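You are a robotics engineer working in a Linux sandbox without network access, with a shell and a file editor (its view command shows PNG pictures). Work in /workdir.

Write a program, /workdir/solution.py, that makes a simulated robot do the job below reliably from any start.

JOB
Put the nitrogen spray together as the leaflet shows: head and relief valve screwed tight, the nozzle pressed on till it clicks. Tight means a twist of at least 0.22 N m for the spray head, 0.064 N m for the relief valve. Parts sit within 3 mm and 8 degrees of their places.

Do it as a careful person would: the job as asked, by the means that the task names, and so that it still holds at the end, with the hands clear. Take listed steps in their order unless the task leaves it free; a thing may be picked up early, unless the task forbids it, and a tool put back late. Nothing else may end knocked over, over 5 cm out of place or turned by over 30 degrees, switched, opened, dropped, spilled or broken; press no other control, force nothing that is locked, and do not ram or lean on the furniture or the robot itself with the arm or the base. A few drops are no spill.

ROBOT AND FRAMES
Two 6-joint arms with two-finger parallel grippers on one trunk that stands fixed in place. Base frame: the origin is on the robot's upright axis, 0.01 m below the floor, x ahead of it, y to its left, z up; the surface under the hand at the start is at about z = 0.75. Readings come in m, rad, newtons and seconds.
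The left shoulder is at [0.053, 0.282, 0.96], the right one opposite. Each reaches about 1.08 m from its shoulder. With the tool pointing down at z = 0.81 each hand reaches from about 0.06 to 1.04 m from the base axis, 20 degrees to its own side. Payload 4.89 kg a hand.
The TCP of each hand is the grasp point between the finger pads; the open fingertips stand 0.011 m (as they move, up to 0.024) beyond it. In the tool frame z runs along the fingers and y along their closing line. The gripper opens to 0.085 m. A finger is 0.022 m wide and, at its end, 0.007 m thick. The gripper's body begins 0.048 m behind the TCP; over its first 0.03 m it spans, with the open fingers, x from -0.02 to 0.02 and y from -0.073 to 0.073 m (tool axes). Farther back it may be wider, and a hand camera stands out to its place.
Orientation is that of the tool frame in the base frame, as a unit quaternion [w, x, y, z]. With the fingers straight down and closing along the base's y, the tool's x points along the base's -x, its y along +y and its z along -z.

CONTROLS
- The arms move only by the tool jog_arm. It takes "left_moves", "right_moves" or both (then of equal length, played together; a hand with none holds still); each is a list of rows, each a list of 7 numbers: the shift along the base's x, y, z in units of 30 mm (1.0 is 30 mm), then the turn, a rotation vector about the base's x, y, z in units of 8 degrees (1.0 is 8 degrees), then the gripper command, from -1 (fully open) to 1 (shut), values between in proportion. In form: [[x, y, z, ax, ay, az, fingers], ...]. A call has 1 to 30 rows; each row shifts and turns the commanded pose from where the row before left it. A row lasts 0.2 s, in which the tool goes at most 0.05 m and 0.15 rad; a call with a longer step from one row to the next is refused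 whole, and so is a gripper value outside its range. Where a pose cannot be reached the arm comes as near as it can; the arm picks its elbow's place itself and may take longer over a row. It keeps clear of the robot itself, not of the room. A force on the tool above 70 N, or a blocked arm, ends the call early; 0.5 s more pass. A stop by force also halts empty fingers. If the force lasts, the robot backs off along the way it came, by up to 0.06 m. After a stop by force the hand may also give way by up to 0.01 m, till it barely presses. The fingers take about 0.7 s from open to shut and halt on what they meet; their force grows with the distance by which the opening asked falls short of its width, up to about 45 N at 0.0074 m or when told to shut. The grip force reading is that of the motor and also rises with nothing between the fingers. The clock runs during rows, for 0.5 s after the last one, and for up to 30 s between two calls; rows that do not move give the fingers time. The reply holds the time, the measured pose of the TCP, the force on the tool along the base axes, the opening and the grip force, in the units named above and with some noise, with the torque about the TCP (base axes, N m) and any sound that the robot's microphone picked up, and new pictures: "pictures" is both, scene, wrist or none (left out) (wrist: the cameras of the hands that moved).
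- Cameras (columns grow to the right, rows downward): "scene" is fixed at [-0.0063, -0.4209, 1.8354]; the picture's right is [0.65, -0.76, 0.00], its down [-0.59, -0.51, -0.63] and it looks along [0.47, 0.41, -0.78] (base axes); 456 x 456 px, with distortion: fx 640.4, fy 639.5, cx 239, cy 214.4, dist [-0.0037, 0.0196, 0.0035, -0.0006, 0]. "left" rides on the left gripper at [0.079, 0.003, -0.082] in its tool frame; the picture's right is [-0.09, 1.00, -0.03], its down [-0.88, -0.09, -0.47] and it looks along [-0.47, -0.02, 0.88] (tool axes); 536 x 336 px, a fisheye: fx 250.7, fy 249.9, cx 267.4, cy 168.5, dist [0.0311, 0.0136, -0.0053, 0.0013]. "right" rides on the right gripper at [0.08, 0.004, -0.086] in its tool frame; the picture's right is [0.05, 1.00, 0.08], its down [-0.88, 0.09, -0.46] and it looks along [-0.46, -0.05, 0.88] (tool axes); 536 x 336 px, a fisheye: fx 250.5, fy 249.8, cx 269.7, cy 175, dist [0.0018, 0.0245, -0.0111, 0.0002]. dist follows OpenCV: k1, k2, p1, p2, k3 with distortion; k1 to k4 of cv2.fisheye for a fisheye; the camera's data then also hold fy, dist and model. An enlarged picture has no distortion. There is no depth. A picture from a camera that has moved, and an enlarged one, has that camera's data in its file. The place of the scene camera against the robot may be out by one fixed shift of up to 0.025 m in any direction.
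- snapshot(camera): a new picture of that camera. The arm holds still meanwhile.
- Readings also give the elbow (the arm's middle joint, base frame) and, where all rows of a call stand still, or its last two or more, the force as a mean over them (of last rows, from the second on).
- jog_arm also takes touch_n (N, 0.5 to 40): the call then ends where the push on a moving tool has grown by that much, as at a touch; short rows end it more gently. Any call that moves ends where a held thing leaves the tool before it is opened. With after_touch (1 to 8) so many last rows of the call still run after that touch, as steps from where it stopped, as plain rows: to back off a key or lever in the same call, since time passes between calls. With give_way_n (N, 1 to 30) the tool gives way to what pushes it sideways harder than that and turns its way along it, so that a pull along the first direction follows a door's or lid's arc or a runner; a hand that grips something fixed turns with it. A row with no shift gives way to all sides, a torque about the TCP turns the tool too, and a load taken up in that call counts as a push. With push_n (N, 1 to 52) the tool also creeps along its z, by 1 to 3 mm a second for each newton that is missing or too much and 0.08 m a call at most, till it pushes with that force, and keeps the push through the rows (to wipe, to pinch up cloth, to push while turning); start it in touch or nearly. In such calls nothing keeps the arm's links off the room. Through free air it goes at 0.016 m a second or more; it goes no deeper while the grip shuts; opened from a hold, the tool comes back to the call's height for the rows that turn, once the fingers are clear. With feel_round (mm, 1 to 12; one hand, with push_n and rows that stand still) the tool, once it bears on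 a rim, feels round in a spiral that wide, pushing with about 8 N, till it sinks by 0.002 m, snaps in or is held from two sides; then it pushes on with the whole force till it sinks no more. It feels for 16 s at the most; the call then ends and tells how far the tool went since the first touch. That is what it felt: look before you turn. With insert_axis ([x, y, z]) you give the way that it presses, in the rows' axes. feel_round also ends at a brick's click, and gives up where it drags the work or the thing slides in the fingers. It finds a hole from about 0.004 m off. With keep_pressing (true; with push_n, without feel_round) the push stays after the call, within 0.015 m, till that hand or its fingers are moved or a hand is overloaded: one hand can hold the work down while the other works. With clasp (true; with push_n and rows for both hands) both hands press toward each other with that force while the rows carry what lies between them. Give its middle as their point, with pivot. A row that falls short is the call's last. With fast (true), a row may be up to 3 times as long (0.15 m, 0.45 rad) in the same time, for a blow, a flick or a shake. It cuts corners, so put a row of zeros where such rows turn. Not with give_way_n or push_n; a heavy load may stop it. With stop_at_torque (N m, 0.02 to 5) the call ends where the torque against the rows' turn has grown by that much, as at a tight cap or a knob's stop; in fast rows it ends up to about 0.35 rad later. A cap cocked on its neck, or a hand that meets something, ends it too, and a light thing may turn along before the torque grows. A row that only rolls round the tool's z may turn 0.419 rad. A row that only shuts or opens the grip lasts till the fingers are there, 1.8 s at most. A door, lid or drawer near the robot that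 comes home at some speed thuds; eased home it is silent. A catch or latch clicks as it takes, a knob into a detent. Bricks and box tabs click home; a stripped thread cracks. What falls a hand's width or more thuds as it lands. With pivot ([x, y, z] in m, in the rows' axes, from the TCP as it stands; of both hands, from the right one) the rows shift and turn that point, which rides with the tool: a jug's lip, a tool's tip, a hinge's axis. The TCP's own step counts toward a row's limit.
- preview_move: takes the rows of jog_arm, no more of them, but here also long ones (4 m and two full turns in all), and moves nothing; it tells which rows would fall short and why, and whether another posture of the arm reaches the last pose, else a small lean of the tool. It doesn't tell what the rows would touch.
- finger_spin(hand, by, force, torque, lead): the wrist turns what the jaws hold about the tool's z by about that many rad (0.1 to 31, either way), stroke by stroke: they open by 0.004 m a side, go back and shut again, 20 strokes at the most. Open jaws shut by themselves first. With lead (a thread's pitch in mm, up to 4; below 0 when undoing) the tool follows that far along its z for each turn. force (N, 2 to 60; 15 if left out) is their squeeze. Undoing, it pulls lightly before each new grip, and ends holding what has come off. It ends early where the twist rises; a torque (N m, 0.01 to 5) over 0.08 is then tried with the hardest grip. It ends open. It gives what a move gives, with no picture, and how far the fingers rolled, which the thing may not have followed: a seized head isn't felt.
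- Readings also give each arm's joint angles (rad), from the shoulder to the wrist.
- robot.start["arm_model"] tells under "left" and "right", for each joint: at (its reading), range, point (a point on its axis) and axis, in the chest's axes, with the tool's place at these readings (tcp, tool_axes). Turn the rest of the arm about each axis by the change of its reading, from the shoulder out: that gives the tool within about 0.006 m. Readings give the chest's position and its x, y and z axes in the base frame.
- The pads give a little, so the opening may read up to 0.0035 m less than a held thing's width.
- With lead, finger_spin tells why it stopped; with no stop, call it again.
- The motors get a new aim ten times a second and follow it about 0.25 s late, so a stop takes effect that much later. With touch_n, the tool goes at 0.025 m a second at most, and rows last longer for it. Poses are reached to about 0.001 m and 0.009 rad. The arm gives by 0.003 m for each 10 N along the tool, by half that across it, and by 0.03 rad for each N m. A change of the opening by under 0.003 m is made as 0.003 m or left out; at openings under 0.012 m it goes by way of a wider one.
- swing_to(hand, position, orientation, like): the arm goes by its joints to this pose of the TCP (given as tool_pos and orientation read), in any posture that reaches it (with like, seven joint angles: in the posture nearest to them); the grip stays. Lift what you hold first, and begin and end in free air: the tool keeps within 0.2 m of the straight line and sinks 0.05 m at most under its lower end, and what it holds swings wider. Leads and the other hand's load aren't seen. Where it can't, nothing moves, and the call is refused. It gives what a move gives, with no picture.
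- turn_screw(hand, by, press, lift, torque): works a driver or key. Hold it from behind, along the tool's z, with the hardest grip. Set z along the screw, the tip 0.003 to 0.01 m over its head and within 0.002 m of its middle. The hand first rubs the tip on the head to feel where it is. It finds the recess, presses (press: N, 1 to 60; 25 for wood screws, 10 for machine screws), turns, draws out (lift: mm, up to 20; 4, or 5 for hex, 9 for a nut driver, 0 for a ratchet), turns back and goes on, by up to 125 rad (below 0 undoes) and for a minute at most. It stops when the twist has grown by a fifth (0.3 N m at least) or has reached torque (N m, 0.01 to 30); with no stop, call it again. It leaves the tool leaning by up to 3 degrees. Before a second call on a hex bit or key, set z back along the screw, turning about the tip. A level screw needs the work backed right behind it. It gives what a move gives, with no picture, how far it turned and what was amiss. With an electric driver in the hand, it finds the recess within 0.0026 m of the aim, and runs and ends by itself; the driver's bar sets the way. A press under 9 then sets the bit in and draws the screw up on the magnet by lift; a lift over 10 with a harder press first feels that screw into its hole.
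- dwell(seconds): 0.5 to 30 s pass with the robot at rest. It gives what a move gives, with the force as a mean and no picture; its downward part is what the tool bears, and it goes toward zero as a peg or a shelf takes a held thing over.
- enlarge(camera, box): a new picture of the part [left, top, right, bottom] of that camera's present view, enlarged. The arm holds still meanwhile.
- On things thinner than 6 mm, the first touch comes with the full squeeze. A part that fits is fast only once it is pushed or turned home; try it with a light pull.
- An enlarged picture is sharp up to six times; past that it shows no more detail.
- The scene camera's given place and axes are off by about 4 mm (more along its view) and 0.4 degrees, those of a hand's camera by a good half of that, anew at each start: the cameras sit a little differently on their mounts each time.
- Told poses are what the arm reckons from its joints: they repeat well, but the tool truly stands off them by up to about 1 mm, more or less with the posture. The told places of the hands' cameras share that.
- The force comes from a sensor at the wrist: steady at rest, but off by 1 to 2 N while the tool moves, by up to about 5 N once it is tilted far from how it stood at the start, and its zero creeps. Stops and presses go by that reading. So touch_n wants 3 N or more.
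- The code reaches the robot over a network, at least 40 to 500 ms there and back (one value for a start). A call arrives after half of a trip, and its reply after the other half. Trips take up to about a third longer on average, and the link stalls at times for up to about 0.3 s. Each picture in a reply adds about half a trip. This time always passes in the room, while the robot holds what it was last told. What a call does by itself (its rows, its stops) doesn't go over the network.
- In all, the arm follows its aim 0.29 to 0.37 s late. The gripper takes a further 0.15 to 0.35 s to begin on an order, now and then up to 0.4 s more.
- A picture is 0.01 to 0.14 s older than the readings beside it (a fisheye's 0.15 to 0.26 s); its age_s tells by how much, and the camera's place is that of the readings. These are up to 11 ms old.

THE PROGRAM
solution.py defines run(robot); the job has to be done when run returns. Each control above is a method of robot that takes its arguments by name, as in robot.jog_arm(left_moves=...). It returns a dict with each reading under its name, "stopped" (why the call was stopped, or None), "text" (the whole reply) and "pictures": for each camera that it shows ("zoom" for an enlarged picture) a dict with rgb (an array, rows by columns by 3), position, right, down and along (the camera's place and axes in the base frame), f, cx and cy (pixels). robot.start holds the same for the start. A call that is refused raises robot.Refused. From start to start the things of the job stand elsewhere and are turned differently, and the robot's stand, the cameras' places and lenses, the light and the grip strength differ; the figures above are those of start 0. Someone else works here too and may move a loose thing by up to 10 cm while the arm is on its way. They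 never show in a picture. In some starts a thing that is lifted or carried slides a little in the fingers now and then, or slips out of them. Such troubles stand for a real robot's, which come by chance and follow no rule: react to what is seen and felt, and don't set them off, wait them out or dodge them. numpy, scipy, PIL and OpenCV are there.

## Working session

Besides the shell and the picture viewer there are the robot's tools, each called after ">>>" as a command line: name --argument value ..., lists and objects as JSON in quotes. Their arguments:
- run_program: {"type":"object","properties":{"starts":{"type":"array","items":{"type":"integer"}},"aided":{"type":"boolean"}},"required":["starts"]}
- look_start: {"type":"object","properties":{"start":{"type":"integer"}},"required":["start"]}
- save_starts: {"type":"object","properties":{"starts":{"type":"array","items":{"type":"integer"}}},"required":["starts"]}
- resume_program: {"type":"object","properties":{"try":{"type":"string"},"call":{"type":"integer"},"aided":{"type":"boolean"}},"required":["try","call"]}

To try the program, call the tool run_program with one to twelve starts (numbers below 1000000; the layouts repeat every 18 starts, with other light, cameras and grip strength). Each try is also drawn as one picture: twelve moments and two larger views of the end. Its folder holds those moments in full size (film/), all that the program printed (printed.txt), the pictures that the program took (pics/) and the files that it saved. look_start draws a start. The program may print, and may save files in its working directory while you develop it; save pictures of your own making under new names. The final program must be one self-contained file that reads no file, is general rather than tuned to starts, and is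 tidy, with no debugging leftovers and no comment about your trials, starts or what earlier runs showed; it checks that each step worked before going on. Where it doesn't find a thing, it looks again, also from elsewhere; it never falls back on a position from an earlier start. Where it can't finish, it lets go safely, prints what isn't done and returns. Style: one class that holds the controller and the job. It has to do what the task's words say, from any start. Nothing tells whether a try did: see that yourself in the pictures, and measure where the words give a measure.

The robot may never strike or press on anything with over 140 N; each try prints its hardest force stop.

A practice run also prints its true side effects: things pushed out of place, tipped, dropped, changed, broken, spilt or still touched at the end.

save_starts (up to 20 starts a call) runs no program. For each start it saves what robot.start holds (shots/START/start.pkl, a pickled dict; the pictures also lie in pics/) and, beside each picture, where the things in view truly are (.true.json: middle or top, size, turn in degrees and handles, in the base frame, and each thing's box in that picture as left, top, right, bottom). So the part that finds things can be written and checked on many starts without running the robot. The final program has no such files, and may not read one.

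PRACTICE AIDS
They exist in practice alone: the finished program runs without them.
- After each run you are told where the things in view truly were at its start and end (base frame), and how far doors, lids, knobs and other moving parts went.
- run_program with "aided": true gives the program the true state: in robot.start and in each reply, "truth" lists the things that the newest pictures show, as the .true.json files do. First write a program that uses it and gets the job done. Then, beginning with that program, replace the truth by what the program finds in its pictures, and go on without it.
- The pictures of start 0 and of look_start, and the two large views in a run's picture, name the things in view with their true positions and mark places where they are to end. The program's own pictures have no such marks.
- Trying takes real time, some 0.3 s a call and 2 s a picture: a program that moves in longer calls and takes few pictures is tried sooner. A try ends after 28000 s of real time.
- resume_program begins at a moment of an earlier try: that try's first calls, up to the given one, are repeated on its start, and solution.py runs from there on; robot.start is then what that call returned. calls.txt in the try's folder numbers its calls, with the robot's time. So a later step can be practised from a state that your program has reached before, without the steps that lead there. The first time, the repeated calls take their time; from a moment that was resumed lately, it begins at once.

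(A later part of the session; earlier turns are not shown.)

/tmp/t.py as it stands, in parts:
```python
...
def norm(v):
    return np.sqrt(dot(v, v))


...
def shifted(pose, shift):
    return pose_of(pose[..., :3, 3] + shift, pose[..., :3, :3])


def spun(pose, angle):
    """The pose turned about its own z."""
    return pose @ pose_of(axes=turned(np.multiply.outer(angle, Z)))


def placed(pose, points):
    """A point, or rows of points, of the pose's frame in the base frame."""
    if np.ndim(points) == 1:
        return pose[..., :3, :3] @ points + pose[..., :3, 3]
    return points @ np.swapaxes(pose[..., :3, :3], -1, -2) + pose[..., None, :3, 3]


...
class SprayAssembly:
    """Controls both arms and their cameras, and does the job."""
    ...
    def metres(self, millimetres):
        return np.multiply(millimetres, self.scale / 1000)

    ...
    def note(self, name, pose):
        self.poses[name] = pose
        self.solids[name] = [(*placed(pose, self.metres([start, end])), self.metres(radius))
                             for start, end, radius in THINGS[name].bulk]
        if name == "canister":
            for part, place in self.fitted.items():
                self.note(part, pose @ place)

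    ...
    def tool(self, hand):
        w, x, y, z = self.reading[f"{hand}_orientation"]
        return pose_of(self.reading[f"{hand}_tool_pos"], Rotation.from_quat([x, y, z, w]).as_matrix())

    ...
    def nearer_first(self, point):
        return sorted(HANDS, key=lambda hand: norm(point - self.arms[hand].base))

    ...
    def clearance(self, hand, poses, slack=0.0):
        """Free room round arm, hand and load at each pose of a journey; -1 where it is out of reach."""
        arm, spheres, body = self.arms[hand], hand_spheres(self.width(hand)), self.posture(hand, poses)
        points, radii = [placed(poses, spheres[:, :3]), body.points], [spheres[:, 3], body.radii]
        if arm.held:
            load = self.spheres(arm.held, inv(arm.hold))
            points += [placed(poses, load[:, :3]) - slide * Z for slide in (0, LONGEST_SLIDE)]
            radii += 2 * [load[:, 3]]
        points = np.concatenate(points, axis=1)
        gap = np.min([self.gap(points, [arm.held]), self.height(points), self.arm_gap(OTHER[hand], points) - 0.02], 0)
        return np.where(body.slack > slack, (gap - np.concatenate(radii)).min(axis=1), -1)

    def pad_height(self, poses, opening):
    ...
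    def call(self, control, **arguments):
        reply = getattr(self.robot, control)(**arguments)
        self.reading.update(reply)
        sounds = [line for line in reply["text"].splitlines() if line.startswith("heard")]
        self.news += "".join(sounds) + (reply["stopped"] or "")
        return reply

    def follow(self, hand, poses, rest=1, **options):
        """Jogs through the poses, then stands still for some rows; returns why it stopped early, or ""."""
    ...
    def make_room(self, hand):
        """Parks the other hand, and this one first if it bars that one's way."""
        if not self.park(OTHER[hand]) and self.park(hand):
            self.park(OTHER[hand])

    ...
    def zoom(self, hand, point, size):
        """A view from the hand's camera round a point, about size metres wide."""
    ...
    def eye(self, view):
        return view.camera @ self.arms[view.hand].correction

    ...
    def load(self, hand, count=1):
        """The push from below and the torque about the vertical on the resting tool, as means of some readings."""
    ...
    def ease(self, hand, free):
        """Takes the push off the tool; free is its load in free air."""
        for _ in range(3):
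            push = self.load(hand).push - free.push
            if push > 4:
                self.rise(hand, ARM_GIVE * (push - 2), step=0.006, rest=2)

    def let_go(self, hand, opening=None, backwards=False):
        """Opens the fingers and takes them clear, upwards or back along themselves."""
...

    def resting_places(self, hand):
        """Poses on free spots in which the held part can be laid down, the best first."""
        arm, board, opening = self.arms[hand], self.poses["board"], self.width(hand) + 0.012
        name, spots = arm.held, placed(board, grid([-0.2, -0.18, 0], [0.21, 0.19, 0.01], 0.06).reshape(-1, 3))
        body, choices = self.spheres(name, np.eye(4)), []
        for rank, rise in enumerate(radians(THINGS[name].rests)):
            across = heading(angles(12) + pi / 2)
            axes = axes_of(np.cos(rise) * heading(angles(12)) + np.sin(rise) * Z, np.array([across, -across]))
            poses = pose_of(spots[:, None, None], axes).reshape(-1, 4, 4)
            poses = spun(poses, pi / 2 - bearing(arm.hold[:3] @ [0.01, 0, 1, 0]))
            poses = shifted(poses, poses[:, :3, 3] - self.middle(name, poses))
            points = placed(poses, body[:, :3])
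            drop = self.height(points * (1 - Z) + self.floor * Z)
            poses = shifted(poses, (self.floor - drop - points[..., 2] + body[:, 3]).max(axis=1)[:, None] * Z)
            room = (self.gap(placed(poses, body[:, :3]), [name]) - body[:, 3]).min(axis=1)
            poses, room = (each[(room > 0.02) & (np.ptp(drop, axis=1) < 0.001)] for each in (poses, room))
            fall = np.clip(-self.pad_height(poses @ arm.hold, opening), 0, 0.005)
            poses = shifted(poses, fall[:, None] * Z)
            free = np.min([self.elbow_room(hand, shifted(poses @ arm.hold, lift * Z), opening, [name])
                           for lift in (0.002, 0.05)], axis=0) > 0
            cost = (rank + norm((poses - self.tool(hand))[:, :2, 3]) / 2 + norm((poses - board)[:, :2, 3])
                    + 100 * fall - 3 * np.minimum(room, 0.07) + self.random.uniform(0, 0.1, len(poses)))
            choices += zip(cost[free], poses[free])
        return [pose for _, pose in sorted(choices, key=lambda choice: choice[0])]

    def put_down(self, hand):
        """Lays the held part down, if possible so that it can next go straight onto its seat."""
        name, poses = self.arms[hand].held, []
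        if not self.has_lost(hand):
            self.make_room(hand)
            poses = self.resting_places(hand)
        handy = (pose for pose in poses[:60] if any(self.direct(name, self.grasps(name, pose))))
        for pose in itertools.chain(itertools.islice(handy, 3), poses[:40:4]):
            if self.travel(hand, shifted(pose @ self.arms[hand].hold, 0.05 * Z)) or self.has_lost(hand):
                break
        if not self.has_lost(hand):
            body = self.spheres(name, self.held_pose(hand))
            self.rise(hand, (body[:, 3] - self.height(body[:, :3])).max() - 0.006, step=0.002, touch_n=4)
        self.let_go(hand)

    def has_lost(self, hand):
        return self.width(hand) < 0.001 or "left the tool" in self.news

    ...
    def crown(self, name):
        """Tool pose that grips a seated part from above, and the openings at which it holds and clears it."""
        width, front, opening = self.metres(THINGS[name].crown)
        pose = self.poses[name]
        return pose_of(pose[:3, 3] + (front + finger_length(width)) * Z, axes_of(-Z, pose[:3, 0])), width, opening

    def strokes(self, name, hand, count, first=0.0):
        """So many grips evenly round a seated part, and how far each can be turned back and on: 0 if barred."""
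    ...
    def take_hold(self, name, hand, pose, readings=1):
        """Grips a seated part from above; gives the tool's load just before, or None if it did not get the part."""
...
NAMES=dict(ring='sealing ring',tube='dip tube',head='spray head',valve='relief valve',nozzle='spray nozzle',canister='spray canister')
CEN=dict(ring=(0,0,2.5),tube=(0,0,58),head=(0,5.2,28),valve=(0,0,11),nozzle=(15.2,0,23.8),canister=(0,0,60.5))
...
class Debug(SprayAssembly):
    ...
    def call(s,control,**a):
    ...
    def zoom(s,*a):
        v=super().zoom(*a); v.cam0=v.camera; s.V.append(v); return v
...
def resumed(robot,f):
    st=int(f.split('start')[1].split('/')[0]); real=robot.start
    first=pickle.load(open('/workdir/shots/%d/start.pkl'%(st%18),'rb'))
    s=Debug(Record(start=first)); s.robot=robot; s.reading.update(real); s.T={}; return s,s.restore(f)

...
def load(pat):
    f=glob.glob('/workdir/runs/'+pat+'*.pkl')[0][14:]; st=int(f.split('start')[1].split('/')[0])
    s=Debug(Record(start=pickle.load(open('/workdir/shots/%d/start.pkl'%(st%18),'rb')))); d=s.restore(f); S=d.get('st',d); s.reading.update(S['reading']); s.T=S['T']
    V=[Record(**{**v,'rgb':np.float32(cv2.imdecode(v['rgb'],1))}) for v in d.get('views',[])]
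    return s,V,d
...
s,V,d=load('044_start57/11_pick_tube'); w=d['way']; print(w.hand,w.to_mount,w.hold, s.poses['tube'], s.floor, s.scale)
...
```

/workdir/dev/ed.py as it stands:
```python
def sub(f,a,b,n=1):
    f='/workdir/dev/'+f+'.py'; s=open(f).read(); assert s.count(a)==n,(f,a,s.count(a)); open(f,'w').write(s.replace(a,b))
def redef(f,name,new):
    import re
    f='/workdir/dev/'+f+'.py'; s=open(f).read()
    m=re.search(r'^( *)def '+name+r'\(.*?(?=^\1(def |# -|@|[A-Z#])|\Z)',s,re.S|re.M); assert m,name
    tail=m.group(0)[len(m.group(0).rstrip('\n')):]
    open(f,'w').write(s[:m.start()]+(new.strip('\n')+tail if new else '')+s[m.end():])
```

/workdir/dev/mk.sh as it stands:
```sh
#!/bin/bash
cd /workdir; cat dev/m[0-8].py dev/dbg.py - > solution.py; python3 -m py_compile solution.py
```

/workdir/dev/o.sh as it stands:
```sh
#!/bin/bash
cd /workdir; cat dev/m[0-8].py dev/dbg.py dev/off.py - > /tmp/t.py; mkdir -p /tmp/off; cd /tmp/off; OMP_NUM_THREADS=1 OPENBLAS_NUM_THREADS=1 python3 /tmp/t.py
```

```bash
cd /workdir/dev; python3 - <<'E'
from ed import *
sub('m1','''            radii += 2 * [load[:, 3]]
''','''            radii += 2 * [load[:, 3]]
            if arm.held == "tube":  # it may swing down between the pads
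                points += [poses[:, None, :3, 3] - norm(load[:, None, :3]) * Z]
                radii += [load[:, 3]]
''')
sub('m4','''    def resting_places(self, hand):
        """Poses on free spots in which the held part can be laid down, the best first."""''','''    def resting_places(self, hand, height):
        """Poses on free spots in which the held part can be laid down from a height, the best first."""''')
sub('m4','''                           for lift in (0.002, 0.05)], axis=0) > 0''','''                           for lift in (0.002, height / 2, height)], axis=0) > 0''')
sub('m4','''        name, poses = self.arms[hand].held, []
        if not self.has_lost(hand):
            self.make_room(hand)
            poses = self.resting_places(hand)
''','''        name, poses = self.arms[hand].held, []
        height = 0.12 if name == "tube" else 0.05
        if not self.has_lost(hand):
            self.make_room(hand)
            poses = self.resting_places(hand, height)
''')
sub('m4','''shifted(pose @ self.arms[hand].hold, 0.05 * Z)) or''','''shifted(pose @ self.arms[hand].hold, height * Z)) or''')
E
(cat mc.py; echo "mc(list(range(70)))") | timeout 570 ./o.sh 2>&1 | tail -8 | cut -c1-200
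```

```text
70 runs 0 failed 3 shoved [22 28 14  6]
```

```bash
cd /workdir/dev; python3 - <<'E'
from ed import *
sub('m1','''            if arm.held == "tube":  # it may swing down between the pads
                points += [poses[:, None, :3, 3] - norm(load[:, None, :3]) * Z]
                radii += [load[:, 3]]
''','')
sub('m4','''        height = 0.12 if name == "tube" else 0.05
''','''        height = 0.12 if name == "tube" else 0.05  # the tube may have swung down between the pads
''')
E
cat > /tmp/neg.py <<'E'
NEG=[]
_route=SprayAssembly.route
def route(s,h,g):
    r=s.clearance(h,s.tool(h)[None],-9)[0]
    if r<0.001: print('NEG',h,s.arms[h].held,round(1000*r,1),traceback.extract_stack()[-4].name,traceback.extract_stack()[-5].name,flush=True)
    return _route(s,h,g)
SprayAssembly.route=route
E
(cat /tmp/neg.py mc.py; echo "mc(list(range(70,130)))") | timeout 570 ./o.sh 2>&1 | tail -30 | cut -c1-200
```

```text
76  6 1 0 10
60 runs 0 failed 5 shoved [14 20 18  7  0  0  1]
```

```bash
cd /workdir; cp dev/m?.py dev/dbg.py dev/bak4/; cat dev/m[0-9].py > solution.py; python3 -m py_compile solution.py; wc solution.py; awk 'length>120' solution.py; (python3 -m pyflakes solution.py || python3 -m flake8 solution.py) 2>&1 | head; grep -n 'print(\|open(\|pickle\|truth\|^class \|^import\|^from' solution.py; python3 - <<'E'
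import ast,re
src=open('/workdir/solution.py').read(); t=ast.parse(src)
names=[n.name for n in ast.walk(t) if isinstance(n,ast.FunctionDef)]+[x.id for n in t.body if isinstance(n,ast.Assign) for y in n.targets for x in ast.walk(y) if isinstance(x,ast.Name)]
print([n for n in names if len(re.findall(r'\b'+n+r'\b',src))<2])
L=src.split('\n')
print([i+1 for i,l in enumerate(L) if l.strip().startswith(('def ','# ---')) and L[i-1].strip() and not L[i-1].strip().endswith('"""')])
E
```

```text
 1709 11060 95391 solution.py
python3.13: No module named pyflakes
python3.13: No module named flake8
3:import heapq
4:import itertools
5:from types import SimpleNamespace as Record
7:import cv2
8:import numpy as np
9:from numpy import pi, radians
10:from numpy.linalg import inv
11:from scipy import ndimage
12:from scipy.optimize import least_squares
13:from scipy.spatial import ConvexHull, KDTree
14:from scipy.spatial.transform import Rotation
267:class SprayAssembly:
1702:                print(f"The {to_do.pop(0)} is in place.")
1704:            print(f"Stopped: {trouble}. Not done: {', '.join(to_do)}.")
['run', '__init__']
[289]
```

```bash
cd /workdir; sed -n 278,294p solution.py; grep -n -B2 -A1 '# ------' solution.py | head -60; cmp <(cat dev/m[0-9].py) solution.py && echo same
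```

```text
        self.solids = {}
        self.shapes = {name: thing.pieces for name, thing in THINGS.items()}
        self.fitted = {}  # poses of the parts on the canister, in its frame
        self.news = ""  # sounds and stops since the last part was picked up

    # ---------------------------------------------------------------- what stands where

    def metres(self, millimetres):
        return np.multiply(millimetres, self.scale / 1000)

    @property
    def floor(self):
        return self.poses["board"][2, 3]

    def middle(self, name, pose):
        return placed(pose, self.metres(THINGS[name].middle * Z))

281-        self.news = ""  # sounds and stops since the last part was picked up
282-
283:    # ---------------------------------------------------------------- what stands where
284-
--
339-        return gap
340-
341:    # ---------------------------------------------------------------- arms
342-
--
555-            self.park(OTHER[hand])
556-
557:    # ---------------------------------------------------------------- pictures
558-
--
682-            cells = cells[norm(cells - centre) > radius + 0.015]
683-
684:    # ---------------------------------------------------------------- fitting shapes to pictures
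685-
--
827-        return best([self.fit(name, fit.pose, views, freedom) for fit in best(fits, 4)], 1)[0]
828-
829:    # ---------------------------------------------------------------- finding things
830-
--
1068-        raise RuntimeError(f"the {name} was not found")
1069-
1070:    # ---------------------------------------------------------------- handling parts
1071-
--
1541-
1542-
1543:    # ---------------------------------------------------------------- screwing and pressing
1544-
--
1661-        return "snap" in self.news
1662-
1663:    # ---------------------------------------------------------------- the job
1664-
same
```

```bash
cd /workdir; sed -i '1{/^$/d}' dev/m5.py; cat dev/m[0-9].py > solution.py; python3 -m py_compile solution.py; sed -n 1538,1545p solution.py; tail -22 solution.py; md5sum solution.py
```

```text
            found = found and self.inspect(name, self.focus(name, self.poses[name]), self.poses[name])
        if not found:
            self.solids.pop(name, None)

    # ---------------------------------------------------------------- screwing and pressing

    def crown(self, name):
        """Tool pose that grips a seated part from above, and the openings at which it holds and clears it."""
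            elif self.arms[hand].opening == 0:
                self.let_go(hand)
        for hand in HANDS:
            self.make_room(hand)
            if not self.park(OTHER[hand]):
                self.rise(OTHER[hand], 0.1, touch_n=8)

    def assemble(self):
        to_do = list(PARTS)
        try:
            self.survey()
            self.draw_canister_near()
            while to_do:
                self.fit_part(to_do[0])
                print(f"The {to_do.pop(0)} is in place.")
        except Exception as trouble:
            print(f"Stopped: {trouble}. Not done: {', '.join(to_do)}.")
        self.clear_hands()


def run(robot):
    SprayAssembly(robot).assemble()
3ce02b8adfbf48684a7d681220b59d7c  solution.py
```

>>> run_program --starts '[60,61,62,63,64,65,66,67,68,69,70,71]'

```text
start 60: the program ran to its end; ended at 986 s after 473 calls; force stops 0; side effects: none; picture: runs/047_start60/film.png
truly, at the start (base frame, m): sealing ring middle [0.649, 0.136, 0.763], turned 104.0 degrees; dip tube middle [0.828, 0.028, 0.758], turned -30.0 degrees; spray head middle [0.768, 0.101, 0.78], turned -56.0 degrees; relief valve middle [0.706, -0.052, 0.762], turned 159.0 degrees; spray nozzle middle [0.615, -0.172, 0.75], turned -141.0 degrees; yellow lead middle [0.472, 0.469, 0.749]; spray canister middle [0.692, 0.003, 0.81], turned -77.0 degrees; black lead middle [0.624, 0.554, 0.749]; nitrogen spray board middle [0.728, 0.012, 0.797], turned -77.0 degrees; yellow plug middle [0.491, 0.574, 0.753], turned 13.0 degrees; black plug middle [0.53, 0.606, 0.753], turned -146.0 degrees; yellow plug middle [0.435, 0.589, 0.753], turned 124.0 degrees
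truly, at the end (base frame, m): sealing ring middle [0.699, 0.003, 0.854], turned 91.0 degrees; dip tube middle [0.699, 0.001, 0.829], turned -149.0 degrees; spray head middle [0.702, -0.002, 0.882], turned -135.0 degrees; relief valve middle [0.711, 0.013, 0.91], turned -77.0 degrees; spray nozzle middle [0.677, -0.02, 0.922], turned -137.0 degrees; yellow plug middle [0.491, 0.574, 0.753], turned 13.0 degrees; black plug middle [0.53, 0.606, 0.753], turned -146.0 degrees; black lead middle [0.624, 0.554, 0.749]; black plug middle [0.57, 0.644, 0.753], turned -129.0 degrees; yellow plug middle [0.435, 0.589, 0.753], turned 124.0 degrees; yellow lead middle [0.472, 0.469, 0.749]; red lead middle [0.764, -0.511, 0.749]; red plug middle [0.767, -0.619, 0.753], turned 130.0 degrees
The ring is in place.
The tube is in place.
The head is in place.
The valve is in place.
The nozzle is in place.

start 61: the program ran to its end; ended at 1010 s after 473 calls; force stops 0; side effects: none; picture: runs/047_start61/film.png
truly, at the start (base frame, m): sealing ring middle [0.784, -0.191, 0.751], turned -78.0 degrees; dip tube middle [0.687, -0.105, 0.751], turned -128.0 degrees; spray head middle [0.651, 0.12, 0.769], turned -106.0 degrees; relief valve middle [0.86, -0.029, 0.742], turned 106.0 degrees; spray nozzle middle [0.768, 0.08, 0.745], turned -84.0 degrees; nitrogen spray leaflet middle [0.475, 0.025, 0.866], turned 91.0 degrees; spray canister middle [0.768, -0.045, 0.801], turned 94.0 degrees; black lead middle [0.787, -0.606, 0.736]; yellow lead middle [0.828, -0.595, 0.739]; nitrogen spray board middle [0.728, -0.048, 0.788], turned 94.0 degrees
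truly, at the end (base frame, m): sealing ring middle [0.774, -0.037, 0.848], turned -83.0 degrees; dip tube middle [0.774, -0.038, 0.822], turned 101.0 degrees; spray head middle [0.77, -0.041, 0.879], turned 129.0 degrees; relief valve middle [0.785, -0.052, 0.908], turned -111.0 degrees; spray nozzle middle [0.753, -0.012, 0.921], turned 129.0 degrees; blue plug middle [0.639, 0.599, 0.74], turned -173.0 degrees; blue lead middle [0.679, 0.502, 0.736]; blue plug middle [0.713, 0.616, 0.74], turned -166.0 degrees; red plug middle [0.748, 0.578, 0.74], turned -35.0 degrees; black plug middle [0.717, -0.687, 0.74], turned -41.0 degrees
The ring is in place.
The tube is in place.
The head is in place.
The valve is in place.
The nozzle is in place.

start 62: the program ran to its end; ended at 1212 s after 582 calls; force stops 0; side effects: none; picture: runs/047_start62/film.png
truly, at the start (base frame, m): sealing ring middle [0.774, 0.039, 0.761], turned -77.0 degrees; dip tube middle [0.64, 0.372, 0.76], turned 115.0 degrees; spray head middle [0.635, 0.303, 0.778], turned 172.0 degrees; relief valve middle [0.731, 0.303, 0.759], turned -123.0 degrees; spray nozzle middle [0.718, 0.248, 0.755], turned 172.0 degrees; nitrogen spray leaflet middle [0.473, 0.092, 0.874], turned 96.0 degrees; blue lead middle [0.592, 0.653, 0.745]
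truly, at the end (base frame, m): sealing ring middle [0.738, 0.181, 0.857], turned -66.0 degrees; dip tube middle [0.739, 0.181, 0.831], turned -61.0 degrees; spray head middle [0.741, 0.176, 0.888], turned -163.0 degrees; relief valve middle [0.756, 0.186, 0.917], turned -33.0 degrees; spray nozzle middle [0.708, 0.171, 0.93], turned -165.0 degrees; blue lead middle [0.592, 0.653, 0.745]; blue plug middle [0.588, 0.763, 0.749], turned -172.0 degrees; blue plug middle [0.638, 0.749, 0.749], turned -42.0 degrees
The ring is in place.
The tube is in place.
The head is in place.
The valve is in place.
The nozzle is in place.

start 63: the program ran to its end; ended at 1017 s after 434 calls; force stops 0; side effects: none; picture: runs/047_start63/film.png
truly, at the start (base frame, m): sealing ring middle [0.658, 0.146, 0.758], turned -50.0 degrees; dip tube middle [0.858, -0.066, 0.753], turned -109.0 degrees; spray head middle [0.77, 0.05, 0.775], turned -16.0 degrees; relief valve middle [0.578, 0.061, 0.749], turned 93.0 degrees; spray nozzle middle [0.693, -0.162, 0.752], turned 81.0 degrees; spray canister middle [0.697, 0.014, 0.806], turned -78.0 degrees; nitrogen spray board middle [0.734, 0.022, 0.793], turned -78.0 degrees; yellow lead middle [0.516, 0.492, 0.744]
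truly, at the end (base frame, m): sealing ring middle [0.705, 0.01, 0.85], turned -89.0 degrees; spray head middle [0.709, 0.01, 0.879], turned -74.0 degrees; relief valve middle [0.7, 0.025, 0.907], turned -149.0 degrees; spray nozzle middle [0.713, -0.022, 0.919], turned -75.0 degrees; yellow plug middle [0.526, 0.569, 0.747], turned -175.0 degrees; yellow plug middle [0.516, 0.616, 0.747], turned -15.0 degrees; black plug middle [0.575, 0.622, 0.747], turned 170.0 degrees; yellow lead middle [0.516, 0.492, 0.744]; black lead middle [0.619, 0.526, 0.743]; black plug middle [0.618, 0.632, 0.747], turned 171.0 degrees; red plug middle [0.762, -0.609, 0.747], turned 127.0 degrees; red lead middle [0.761, -0.502, 0.743]
The ring is in place.
The tube is in place.
The head is in place.
The valve is in place.
The nozzle is in place.

start 64: the program ran to its end; ended at 964 s after 419 calls; force stops 0; side effects: none; picture: runs/047_start64/film.png
truly, at the start (base frame, m): sealing ring middle [0.81, -0.178, 0.766], turned 97.0 degrees; dip tube middle [0.646, -0.122, 0.762], turned 49.0 degrees; spray head middle [0.667, -0.045, 0.783], turned -161.0 degrees; relief valve middle [0.824, 0.176, 0.764], turned -22.0 degrees; spray nozzle middle [0.876, 0.018, 0.752], turned 176.0 degrees; black lead middle [0.762, -0.541, 0.751]; blue lead middle [0.732, 0.497, 0.754]; red lead middle [0.781, 0.481, 0.751]; nitrogen spray leaflet middle [0.485, -0.063, 0.874], turned 94.0 degrees; blue plug middle [0.663, 0.551, 0.754], turned -158.0 degrees; black plug middle [0.738, -0.656, 0.755], turned -6.0 degrees; black plug middle [0.812, -0.629, 0.755], turned 3.0 degrees; yellow lead middle [0.884, -0.562, 0.751]; blue plug middle [0.679, 0.596, 0.754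], turned -150.0 degrees; red plug middle [0.749, 0.584, 0.755], turned -43.0 degrees; spray canister middle [0.782, -0.039, 0.814], turned 95.0 degrees
truly, at the end (base frame, m): sealing ring middle [0.779, -0.036, 0.859], turned 110.0 degrees; dip tube middle [0.779, -0.035, 0.834], turned 70.0 degrees; spray head middle [0.783, -0.032, 0.889], turned -60.0 degrees; relief valve middle [0.77, -0.02, 0.917], turned 76.0 degrees; spray nozzle middle [0.794, -0.063, 0.93], turned -61.0 degrees; blue plug middle [0.663, 0.551, 0.754], turned -158.0 degrees; blue plug middle [0.679, 0.596, 0.754], turned -150.0 degrees; blue lead middle [0.732, 0.497, 0.754]; red plug middle [0.749, 0.584, 0.755], turned -43.0 degrees; black plug middle [0.738, -0.656, 0.755], turned -6.0 degrees; black lead middle [0.762, -0.541, 0.751]; red plug middle [0.793, 0.588, 0.755], turned -46.0 degrees; red lead middle [0.781, 0.481, 0.751]
The ring is in place.
The tube is in place.
The head is in place.
The valve is in place.
The nozzle is in place.

start 65: the program ran to its end; ended at 1099 s after 463 calls; force stops 0; side effects: none; picture: runs/047_start65/film.png
truly, at the start (base frame, m): sealing ring middle [0.733, -0.243, 0.751], turned -102.0 degrees; dip tube middle [0.553, -0.11, 0.743], turned 155.0 degrees; spray head middle [0.638, 0.048, 0.769], turned 45.0 degrees; relief valve middle [0.839, 0.032, 0.742], turned 66.0 degrees; spray nozzle middle [0.716, 0.024, 0.745], turned 55.0 degrees; nitrogen spray leaflet middle [0.429, -0.069, 0.864], turned 88.0 degrees; spray canister middle [0.739, -0.097, 0.801], turned 83.0 degrees; nitrogen spray board middle [0.699, -0.092, 0.788], turned 83.0 degrees; blue lead middle [0.752, 0.466, 0.736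]
truly, at the end (base frame, m): sealing ring middle [0.745, -0.093, 0.848], turned -103.0 degrees; dip tube middle [0.744, -0.093, 0.822], turned -175.0 degrees; spray head middle [0.748, -0.09, 0.878], turned -66.0 degrees; relief valve middle [0.736, -0.076, 0.907], turned -31.0 degrees; spray nozzle middle [0.756, -0.123, 0.92], turned -68.0 degrees; black lead middle [0.56, -0.646, 0.736]; black plug middle [0.67, -0.645, 0.739], turned 62.0 degrees; black plug middle [0.628, -0.737, 0.739], turned -3.0 degrees; blue lead middle [0.752, 0.466, 0.736]; blue plug middle [0.78, 0.569, 0.739], turned 160.0 degrees; yellow lead middle [0.759, -0.646, 0.736]
The ring is in place.
The tube is in place.
The head is in place.
The valve is in place.
The nozzle is in place.

start 66: the program ran to its end; ended at 917 s after 402 calls; force stops 0; side effects: none; picture: runs/047_start66/film.png
truly, at the start (base frame, m): sealing ring middle [0.687, 0.194, 0.756], turned 82.0 degrees; dip tube middle [0.784, 0.05, 0.754], turned -131.0 degrees; spray head middle [0.725, -0.156, 0.772], turned -6.0 degrees; relief valve middle [0.585, 0.057, 0.749], turned 167.0 degrees; spray nozzle middle [0.536, -0.121, 0.742], turned 130.0 degrees; spray canister middle [0.671, 0.057, 0.803], turned -102.0 degrees; red lead middle [0.52, -0.44, 0.741]; blue lead middle [0.637, -0.518, 0.741]; nitrogen spray board middle [0.708, 0.05, 0.79], turned -102.0 degrees; red plug middle [0.521, -0.548, 0.745], turned 125.0 degrees; red plug middle [0.478, -0.539, 0.745], turned 115.0 degrees
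truly, at the end (base frame, m): sealing ring middle [0.676, 0.054, 0.847], turned 64.0 degrees; dip tube middle [0.677, 0.054, 0.822], turned 70.0 degrees; spray head middle [0.674, 0.057, 0.876], turned 42.0 degrees; relief valve middle [0.664, 0.042, 0.904], turned 30.0 degrees; spray nozzle middle [0.7, 0.075, 0.916], turned 42.0 degrees; red plug middle [0.521, -0.548, 0.745], turned 125.0 degrees; blue plug middle [0.577, -0.611, 0.745], turned -1.0 degrees; red plug middle [0.478, -0.539, 0.745], turned 115.0 degrees; blue plug middle [0.615, -0.617, 0.745], turned -24.0 degrees; blue lead middle [0.637, -0.518, 0.741]; red lead middle [0.52, -0.44, 0.741]; yellow plug middle [0.735, 0.654, 0.745], turned -155.0 degrees
The ring is in place.
The tube is in place.
The head is in place.
The valve is in place.
The nozzle is in place.

start 67: the program ran to its end; ended at 1107 s after 449 calls; force stops 0; side effects: none; picture: runs/047_start67/film.png
truly, at the start (base frame, m): sealing ring middle [0.802, -0.196, 0.767], turned -96.0 degrees; dip tube middle [0.691, -0.05, 0.766], turned 164.0 degrees; spray head middle [0.694, -0.132, 0.783], turned 161.0 degrees; relief valve middle [0.875, -0.143, 0.757], turned -29.0 degrees; spray nozzle middle [0.799, 0.035, 0.761], turned -57.0 degrees; nitrogen spray leaflet middle [0.487, -0.098, 0.881], turned 84.0 degrees; black lead middle [0.758, -0.569, 0.752]; spray canister middle [0.795, -0.057, 0.815], turned 89.0 degrees; nitrogen spray board middle [0.756, -0.057, 0.802], turned 89.0 degrees; black plug middle [0.694, -0.651, 0.756], turned -24.0 degrees
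truly, at the end (base frame, m): sealing ring middle [0.797, -0.055, 0.86], turned -96.0 degrees; dip tube middle [0.799, -0.055, 0.834], turned 57.0 degrees; spray head middle [0.798, -0.051, 0.889], turned 9.0 degrees; relief valve middle [0.781, -0.058, 0.917], turned 23.0 degrees; spray nozzle middle [0.83, -0.051, 0.929], turned 9.0 degrees; blue plug middle [0.694, 0.546, 0.756], turned 58.0 degrees; black plug middle [0.694, -0.651, 0.756], turned -24.0 degrees; black lead middle [0.758, -0.569, 0.752]; blue plug middle [0.764, 0.608, 0.756], turned -144.0 degrees; blue lead middle [0.793, 0.495, 0.752]
The ring is in place.
The tube is in place.
The head is in place.
The valve is in place.
The nozzle is in place.

start 68: the program ran to its end; ended at 1044 s after 456 calls; force stops 0; side effects: none; picture: runs/047_start68/film.png
truly, at the start (base frame, m): sealing ring middle [0.747, 0.026, 0.76], turned -97.0 degrees; dip tube middle [0.886, -0.048, 0.759], turned -4.0 degrees; spray head middle [0.824, 0.126, 0.776], turned 2.0 degrees; relief valve middle [0.791, -0.021, 0.758], turned 157.0 degrees; spray nozzle middle [0.679, -0.138, 0.747], turned -44.0 degrees; spray canister middle [0.772, -0.11, 0.806], turned -81.0 degrees; nitrogen spray board middle [0.808, -0.104, 0.794], turned -81.0 degrees; yellow lead middle [0.55, 0.434, 0.745]; black plug middle [0.666, 0.46, 0.749], turned -135.0 degrees
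truly, at the end (base frame, m): sealing ring middle [0.778, -0.1, 0.85], turned 97.0 degrees; spray head middle [0.781, -0.102, 0.878], turned -113.0 degrees; relief valve middle [0.783, -0.085, 0.905], turned 97.0 degrees; spray nozzle middle [0.764, -0.128, 0.917], turned -115.0 degrees; yellow plug middle [0.597, 0.529, 0.749], turned -50.0 degrees; yellow plug middle [0.632, 0.52, 0.749], turned -31.0 degrees; yellow lead middle [0.55, 0.434, 0.745]; black plug middle [0.666, 0.46, 0.749], turned -135.0 degrees; red lead middle [0.725, -0.601, 0.745]; black plug middle [0.747, 0.54, 0.749], turned 171.0 degrees; red plug middle [0.755, -0.694, 0.749], turned -136.0 degrees
The ring is in place.
The tube is in place.
The head is in place.
The valve is in place.
The nozzle is in place.

start 69: the program ran to its end; ended at 1028 s after 466 calls; force stops 0; side effects: none; picture: runs/047_start69/film.png
truly, at the start (base frame, m): sealing ring middle [0.788, -0.126, 0.761], turned -98.0 degrees; dip tube middle [0.685, -0.033, 0.784], turned 70.0 degrees; spray head middle [0.675, 0.003, 0.777], turned 2.0 degrees; relief valve middle [0.819, 0.116, 0.759], turned 21.0 degrees; spray nozzle middle [0.878, -0.084, 0.748], turned 100.0 degrees; nitrogen spray leaflet middle [0.498, -0.065, 0.871], turned 95.0 degrees; spray canister middle [0.779, 0.012, 0.808], turned 89.0 degrees; nitrogen spray board middle [0.742, 0.013, 0.795], turned 89.0 degrees
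truly, at the end (base frame, m): sealing ring middle [0.781, 0.012, 0.852], turned 151.0 degrees; dip tube middle [0.782, 0.012, 0.827], turned 0.0 degrees; spray head middle [0.786, 0.014, 0.88], turned -75.0 degrees; relief valve middle [0.777, 0.029, 0.907], turned -95.0 degrees; spray nozzle middle [0.789, -0.017, 0.919], turned -77.0 degrees; blue plug middle [0.688, 0.615, 0.75], turned 10.0 degrees; black plug middle [0.718, -0.608, 0.75], turned -13.0 degrees; black lead middle [0.725, -0.498, 0.747]; black plug middle [0.741, -0.594, 0.75], turned -170.0 degrees; blue lead middle [0.764, 0.537, 0.747]; blue plug middle [0.767, 0.655, 0.75], turned -160.0 degrees; yellow plug middle [0.796, -0.62, 0.75], turned -6.0 degrees
The ring is in place.
The tube is in place.
The head is in place.
The valve is in place.
The nozzle is in place.

start 70: the program ran to its end; ended at 1000 s after 444 calls; force stops 0; side effects: none; picture: runs/047_start70/film.png
truly, at the start (base frame, m): sealing ring middle [0.699, 0.091, 0.758], turned -77.0 degrees; dip tube middle [0.828, 0.129, 0.757], turned -154.0 degrees; spray head middle [0.82, 0.003, 0.774], turned -17.0 degrees; relief valve middle [0.697, 0.182, 0.756], turned -114.0 degrees; spray nozzle middle [0.692, -0.184, 0.748], turned 110.0 degrees; yellow lead middle [0.557, 0.405, 0.743]; spray canister middle [0.743, -0.041, 0.805], turned -76.0 degrees; yellow plug middle [0.559, 0.518, 0.747], turned 143.0 degrees; black lead middle [0.701, 0.492, 0.745]; yellow plug middle [0.509, 0.513, 0.747], turned 34.0 degrees; black plug middle [0.631, 0.535, 0.747], turned -102.0 degrees; black plug middle [0.624, 0.575, 0.748], turned -12.0 degrees
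truly, at the end (base frame, m): sealing ring middle [0.745, -0.041, 0.849], turned -95.0 degrees; dip tube middle [0.747, -0.042, 0.824], turned 52.0 degrees; spray head middle [0.746, -0.037, 0.877], turned 4.0 degrees; relief valve middle [0.729, -0.043, 0.905], turned 107.0 degrees; spray nozzle middle [0.777, -0.04, 0.918], turned 4.0 degrees; yellow plug middle [0.559, 0.518, 0.747], turned 143.0 degrees; yellow plug middle [0.509, 0.513, 0.747], turned 34.0 degrees; black plug middle [0.624, 0.575, 0.748], turned -12.0 degrees; black plug middle [0.631, 0.535, 0.747], turned -102.0 degrees; yellow lead middle [0.557, 0.405, 0.743]; black lead middle [0.701, 0.492, 0.745]; red lead middle [0.765, -0.583, 0.743]
The ring is in place.
The tube is in place.
The head is in place.
The valve is in place.
The nozzle is in place.

start 71: the program ran to its end; ended at 1114 s after 442 calls; force stops 0; side effects: none; picture: runs/047_start71/film.png
truly, at the start (base frame, m): sealing ring middle [0.82, -0.187, 0.755], turned -96.0 degrees; dip tube middle [0.65, -0.173, 0.746], turned -44.0 degrees; spray head middle [0.71, 0.01, 0.772], turned -8.0 degrees; relief valve middle [0.915, 0.053, 0.746], turned -83.0 degrees; spray nozzle middle [0.781, 0.021, 0.749], turned 63.0 degrees; nitrogen spray leaflet middle [0.507, -0.07, 0.869], turned 87.0 degrees; black lead middle [0.746, -0.586, 0.74]; spray canister middle [0.814, -0.043, 0.803], turned 88.0 degrees; yellow plug middle [0.813, -0.623, 0.743], turned 131.0 degrees; black plug middle [0.675, -0.666, 0.743], turned -46.0 degrees; nitrogen spray board middle [0.776, -0.041, 0.79], turned 88.0 degrees
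truly, at the end (base frame, m): sealing ring middle [0.82, -0.043, 0.848], turned -107.0 degrees; dip tube middle [0.819, -0.042, 0.823], turned 153.0 degrees; spray head middle [0.815, -0.041, 0.877], turned 79.0 degrees; relief valve middle [0.816, -0.059, 0.906], turned -89.0 degrees; spray nozzle middle [0.826, -0.011, 0.92], turned 77.0 degrees; black plug middle [0.675, -0.666, 0.743], turned -46.0 degrees; black lead middle [0.746, -0.586, 0.74]; black plug middle [0.732, -0.692, 0.743], turned -35.0 degrees
The ring is in place.
The tube is in place.
The head is in place.
The valve is in place.
The nozzle is in place.
```

```bash
cd /workdir; cp solution.py dev/final_047.py; ls runs/047_start63; cat runs/047_start63/printed.txt | head; awk '{$1="";$2="";$3=""; print}' runs/047_start*/calls.txt | sort | uniq -c | sort -rn | head; cat runs/047_start63/pics/003_zoom.json | head -c 700; echo; python3 - <<'E'
import glob,json,numpy as np
for k in range(60,72):
    o=''
    for f in sorted(glob.glob(f'/workdir/runs/047_start{k}/pics/*_zoom.json')):
        j=json.load(open(f)); n=int(f.split('/')[-1][:3])
        if n>30 and j['position'][2]>1.17 : o+=' %d'%n
    print(k,'high views at calls',o)
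for k in (63,68): print(k,[f.split('/')[-1][:3] for f in sorted(glob.glob(f'/workdir/runs/047_start{k}/pics/*_zoom.json')) if 100<int(f.split('/')[-1][:3])<230])
E
```

```text
calls.txt
film
film.png
pics
printed.txt
solution.py
The ring is in place.
The tube is in place.
The head is in place.
The valve is in place.
The nozzle is in place.
   4202    jog_arm
   1301    enlarge
{"position": [0.4268, 0.2315, 1.1964], "right": [-0.0207, 0.9996, -0.0186], "down": [0.9319, 0.026, 0.3619], "along": [0.3622, -0.0098, -0.9321], "f": 125.0, "cx": 267.8, "cy": 267.8, "age_s": 0.179}
60 high views at calls  483
61 high views at calls  493
62 high views at calls  471 473 475 479 481 483 505 509 511 513 516 518 520 538 542
63 high views at calls  449
64 high views at calls  430
65 high views at calls  196 483
66 high views at calls  421
67 high views at calls  316 318 320 323 325 327 471
68 high views at calls  285 288 290 293 295 297 474
69 high views at calls  128 130 132 136 138 140 480 484
70 high views at calls  420 422 424 427 429 431 456 460
71 high views at calls  463
63 ['102', '105', '115', '116', '119', '120', '129', '132', '134', '139', '149', '151', '153', '157', '167', '168', '171', '172', '181', '183', '186', '189', '197', '198', '201', '202', '211', '212', '222', '224', '226']
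68 ['107', '108', '112', '113', '126', '128', '130', '134', '142', '143', '146', '147', '157', '159', '161', '164', '178', '179', '182', '183', '192', '194', '197', '200', '210', '221']
```

```bash
cd /workdir; python3 - <<'E'
import cv2,numpy as np
def row(k,ns):
    ims=[]
    for n in ns:
        im=cv2.resize(cv2.imread(f'/workdir/runs/047_start{k}/pics/{n:03d}_zoom.png'),(220,220),interpolation=cv2.INTER_AREA); cv2.putText(im,f'{k}/{n}',(3,14),0,.5,(0,255,255),1); ims.append(im)
    return np.hstack(ims)
cv2.imwrite('view/a.png',np.vstack([row(63,[171,181,183,186,201,211]),row(68,[146,157,159,161,182,192])]))
E
for k in 62 67 68 69 70; do echo $k $(ls runs/047_start$k/pics | grep zoom.png | cut -c1-3 | tr '\n' ' ' | cut -c100-); done
```

```text
62 075 077 080 082 085 087 090 092 096 104 105 109 110 126 128 130 134 142 143 146 147 163 166 168 171 179 180 184 185 193 194 222 225 227 230 241 252 262 270 289 291 294 298 309 311 313 316 326 327 330 331 345 347 349 353 365 379 394 404 430 447 449 451 455 465 467 469 471 473 475 479 481 483 486 488 490 493 503 505 507 509 511 513 516 518 520 523 525 528 531 538 539 542 543 558 560 562 565 572 574 576 579 591 592 595 596 610 612 614 617 634 636 638
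67 085 087 089 092 094 096 099 101 105 113 114 117 118 128 130 132 137 145 146 150 151 166 169 171 174 183 184 187 188 198 201 203 207 222 234 244 254 268 288 290 292 296 308 310 312 316 318 320 323 325 327 329 331 335 338 349 351 353 356 364 365 369 370 379 381 383 386 398 414 425 450 452 454 458 466 467 471 472 480 482 484 487 499 501 503
68 077 080 082 084 087 091 093 095 099 107 108 112 113 126 128 130 134 142 143 146 147 157 159 161 164 178 179 182 183 192 194 197 200 210 221 231 241 248 267 269 271 275 277 279 282 285 288 290 293 295 297 299 301 304 308 319 321 324 329 337 338 341 342 351 353 355 358 370 382 396 404 430 452 454 456 462 470 471 474 475 484 486 488 491 503 505 508
69 081 083 086 088 090 093 095 097 101 103 106 109 119 122 124 128 130 132 136 138 140 142 145 147 150 158 159 163 164 173 175 177 180 188 189 193 194 206 208 210 213 221 222 225 226 239 241 244 247 258 271 282 292 311 313 315 319 328 329 332 333 347 350 352 356 368 385 396 421 442 444 446 450 463 465 467 472 480 481 484 485 495 497 499 502 514 516 519
70 082 084 087 089 091 094 096 098 102 112 113 117 118 134 136 138 143 155 156 159 160 169 171 174 177 188 189 192 193 209 211 213 216 228 239 250 262 279 282 284 288 296 297 300 301 314 316 318 321 333 347 363 374 396 398 400 403 413 415 417 420 422 424 427 429 431 434 436 438 440 442 444 447 456 457 460 461 475 477 480 483 493 495 497
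```

View /workdir/view/a.png

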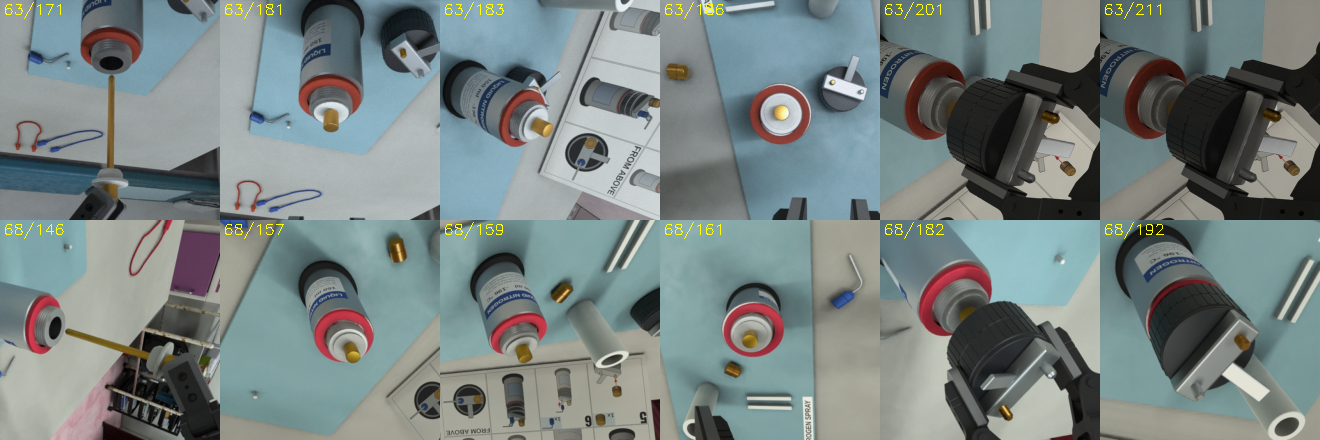

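```bash
cd /workdir; python3 - <<'E'
import cv2,numpy as np
def row(k,ns):
    ims=[]
    for n in ns:
        im=cv2.resize(cv2.imread(f'/workdir/runs/047_start{k}/pics/{n:03d}_zoom.png'),(200,200),interpolation=cv2.INTER_AREA); cv2.putText(im,f'{k}/{n}',(3,14),0,.5,(0,255,255),1); ims.append(im)
    return np.hstack(ims)
cv2.imwrite('view/a.png',np.vstack([row(62,[455,465,467,486,493,503,523]),row(67,[292,296,308,310,329,331,338]),row(68,[271,275,277,279,299,301,308]),row(69,[81,88,95,122,142,145,150]),row(70,[400,403,413,415,434,440,447])]))
E
```

```text
(no output)
```

View /workdir/view/a.png

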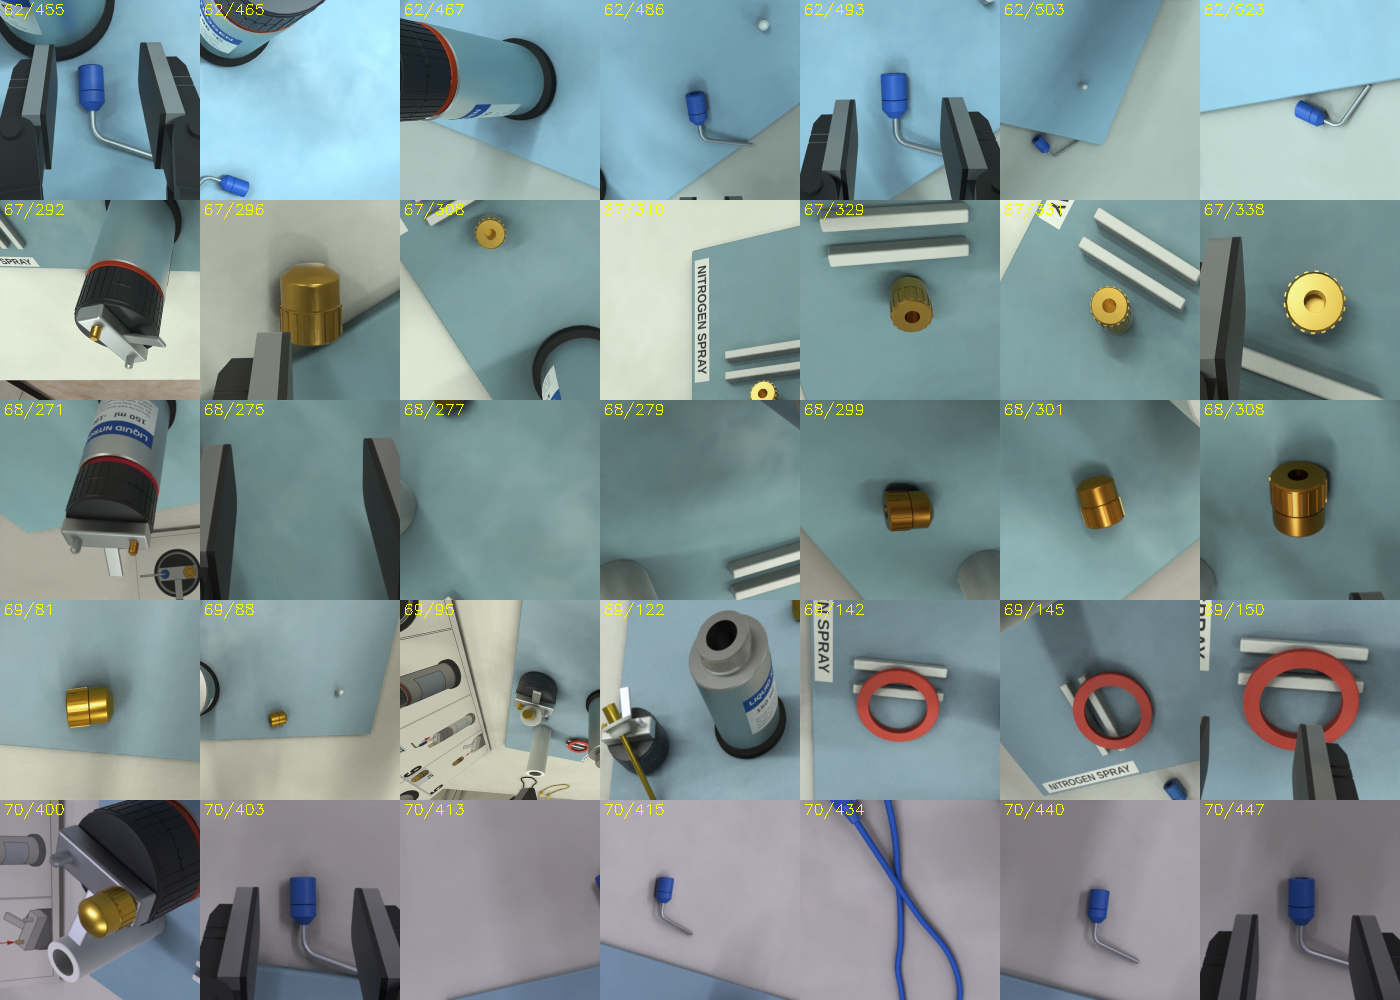

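```bash
cd /workdir; python3 - <<'E'
import glob
for k,pic in ((68,456),(70,400)):
    pics=[int(f.split('/')[-1][:3]) for f in sorted(glob.glob(f'runs/047_start{k}/pics/*_zoom.png'))]
    calls=[int(l.split()[0]) for l in open(f'runs/047_start{k}/calls.txt') if 'enlarge' in l]
    print(k,len(pics),len(calls),calls[pics.index(pic)])
E
grep -h 'DONE valve' runs/044_start50/log.txt runs/044_start52/log.txt; ls runs/044_start50/state* runs/044_start52/state*
```

```text
68 112 112 406
70 109 109 350
 398  832s DONE valve
 346  826s DONE valve
runs/044_start50/state_108.pkl
runs/044_start50/state_143.pkl
runs/044_start50/state_175.pkl
runs/044_start50/state_248.pkl
runs/044_start50/state_276.pkl
runs/044_start50/state_398.pkl
runs/044_start50/state_429.pkl
runs/044_start50/state_449.pkl
runs/044_start52/state_102.pkl
runs/044_start52/state_133.pkl
runs/044_start52/state_161.pkl
runs/044_start52/state_232.pkl
runs/044_start52/state_266.pkl
runs/044_start52/state_346.pkl
runs/044_start52/state_448.pkl
runs/044_start52/state_467.pkl
```

```bash
cd /workdir/dev; cat > t7.py <<'E'

def run(robot):
    T={t['name']:t for t in robot.start.get('truth') or []}
    s,_=resumed(robot,'044_start50/state_398.pkl' if T['spray head']['centre'][1]<-.07 else '044_start52/state_346.pkl')
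    s.T=T; s.track_canister=lambda *a:True
    def sync():
        s.call('snapshot',camera='scene')
        s.fitted={}
        for n in ('canister','ring','head','valve'):
            t=s.T[NAMES[n]]; P=spun(np.eye(4),radians(t['yaw'])); s.note(n,shifted(P,np.array(t['centre'])-placed(P,s.metres(CEN[n]))))
        s.solids.pop('tube',None)
        print('yaw canister/head/valve',[s.T[NAMES[n]]['yaw'] for n in ('canister','head','valve')])
    try:
        for name,step,push,count in (('valve',-2,11,12),('head',-1,45,10)):
            sync(); grips=(2,pi/2) if name=='head' else (72,)
            hand=max(s.nearer_first(s.poses[name][:3,3]),key=lambda h:min(s.strokes(name,h,*grips)[1].max(),1))
            poses,back,on=s.strokes(name,hand,*grips)
            free=s.take_hold(name,hand,poses[np.minimum(back,on+1).argmax()],8)
            s.follow(hand,[],rest=5,push_n=push); out=[]
            for k in range(count):
                s.follow(hand,[spun(s.tool(hand),radians(step))],rest=0,push_n=push)
                out.append('%.2f'%(-(s.load(hand).torque-free.torque)))
            print('UNDO',name,' '.join(out)); s.ease(hand,free); s.let_go(hand,s.crown(name)[2]); s.zoom(hand,s.poses[name][:3,3],.3)
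        sync()
    except Exception: print(traceback.format_exc(limit=-2))
E
./mk.sh < t7.py
```

```text
(no output)
```

>>> resume_program --try "047_start68" --call 406 --aided true

```text
start 68: the program ran to its end; ended at 1012 s after 68 calls; force stops 0; side effects: none; picture: runs/048_start68/film.png
truly, at the start (base frame, m): sealing ring middle [0.747, 0.026, 0.76], turned -97.0 degrees; dip tube middle [0.886, -0.048, 0.759], turned -4.0 degrees; spray head middle [0.824, 0.126, 0.776], turned 2.0 degrees; relief valve middle [0.791, -0.021, 0.758], turned 157.0 degrees; spray nozzle middle [0.679, -0.138, 0.747], turned -44.0 degrees; spray canister middle [0.772, -0.11, 0.806], turned -81.0 degrees; nitrogen spray board middle [0.808, -0.104, 0.794], turned -81.0 degrees; yellow lead middle [0.55, 0.434, 0.745]; black plug middle [0.666, 0.46, 0.749], turned -135.0 degrees
truly, at the end (base frame, m): sealing ring middle [0.78, -0.1, 0.85], turned 104.0 degrees; spray head middle [0.784, -0.102, 0.878], turned -101.0 degrees; relief valve middle [0.783, -0.085, 0.905], turned 129.0 degrees; spray nozzle middle [0.679, -0.138, 0.747], turned -44.0 degrees; spray canister middle [0.779, -0.101, 0.806], turned -88.0 degrees; nitrogen spray board middle [0.81, -0.103, 0.794], turned -81.0 degrees; nitrogen spray leaflet middle [1.045, 0.015, 0.867], turned -86.0 degrees; yellow plug middle [0.597, 0.529, 0.749], turned -50.0 degrees; yellow plug middle [0.632, 0.52, 0.749], turned -31.0 degrees; yellow lead middle [0.55, 0.434, 0.745]; black plug middle [0.666, 0.46, 0.749], turned -135.0 degrees; black plug middle [0.747, 0.54, 0.749], turned 171.0 degrees
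yaw canister/head/valve [-94.0, -115.0, 95.0]
UNDO valve 0.11 0.11 0.07 0.11 0.09 0.10 0.10 0.10 0.07 0.09 0.08 0.07
yaw canister/head/valve [-91.0, -111.0, 119.0]
UNDO head 0.20 0.18 0.18 0.15 0.20 0.15 0.13 0.11 0.14 0.12
yaw canister/head/valve [-88.0, -101.0, 129.0]
```

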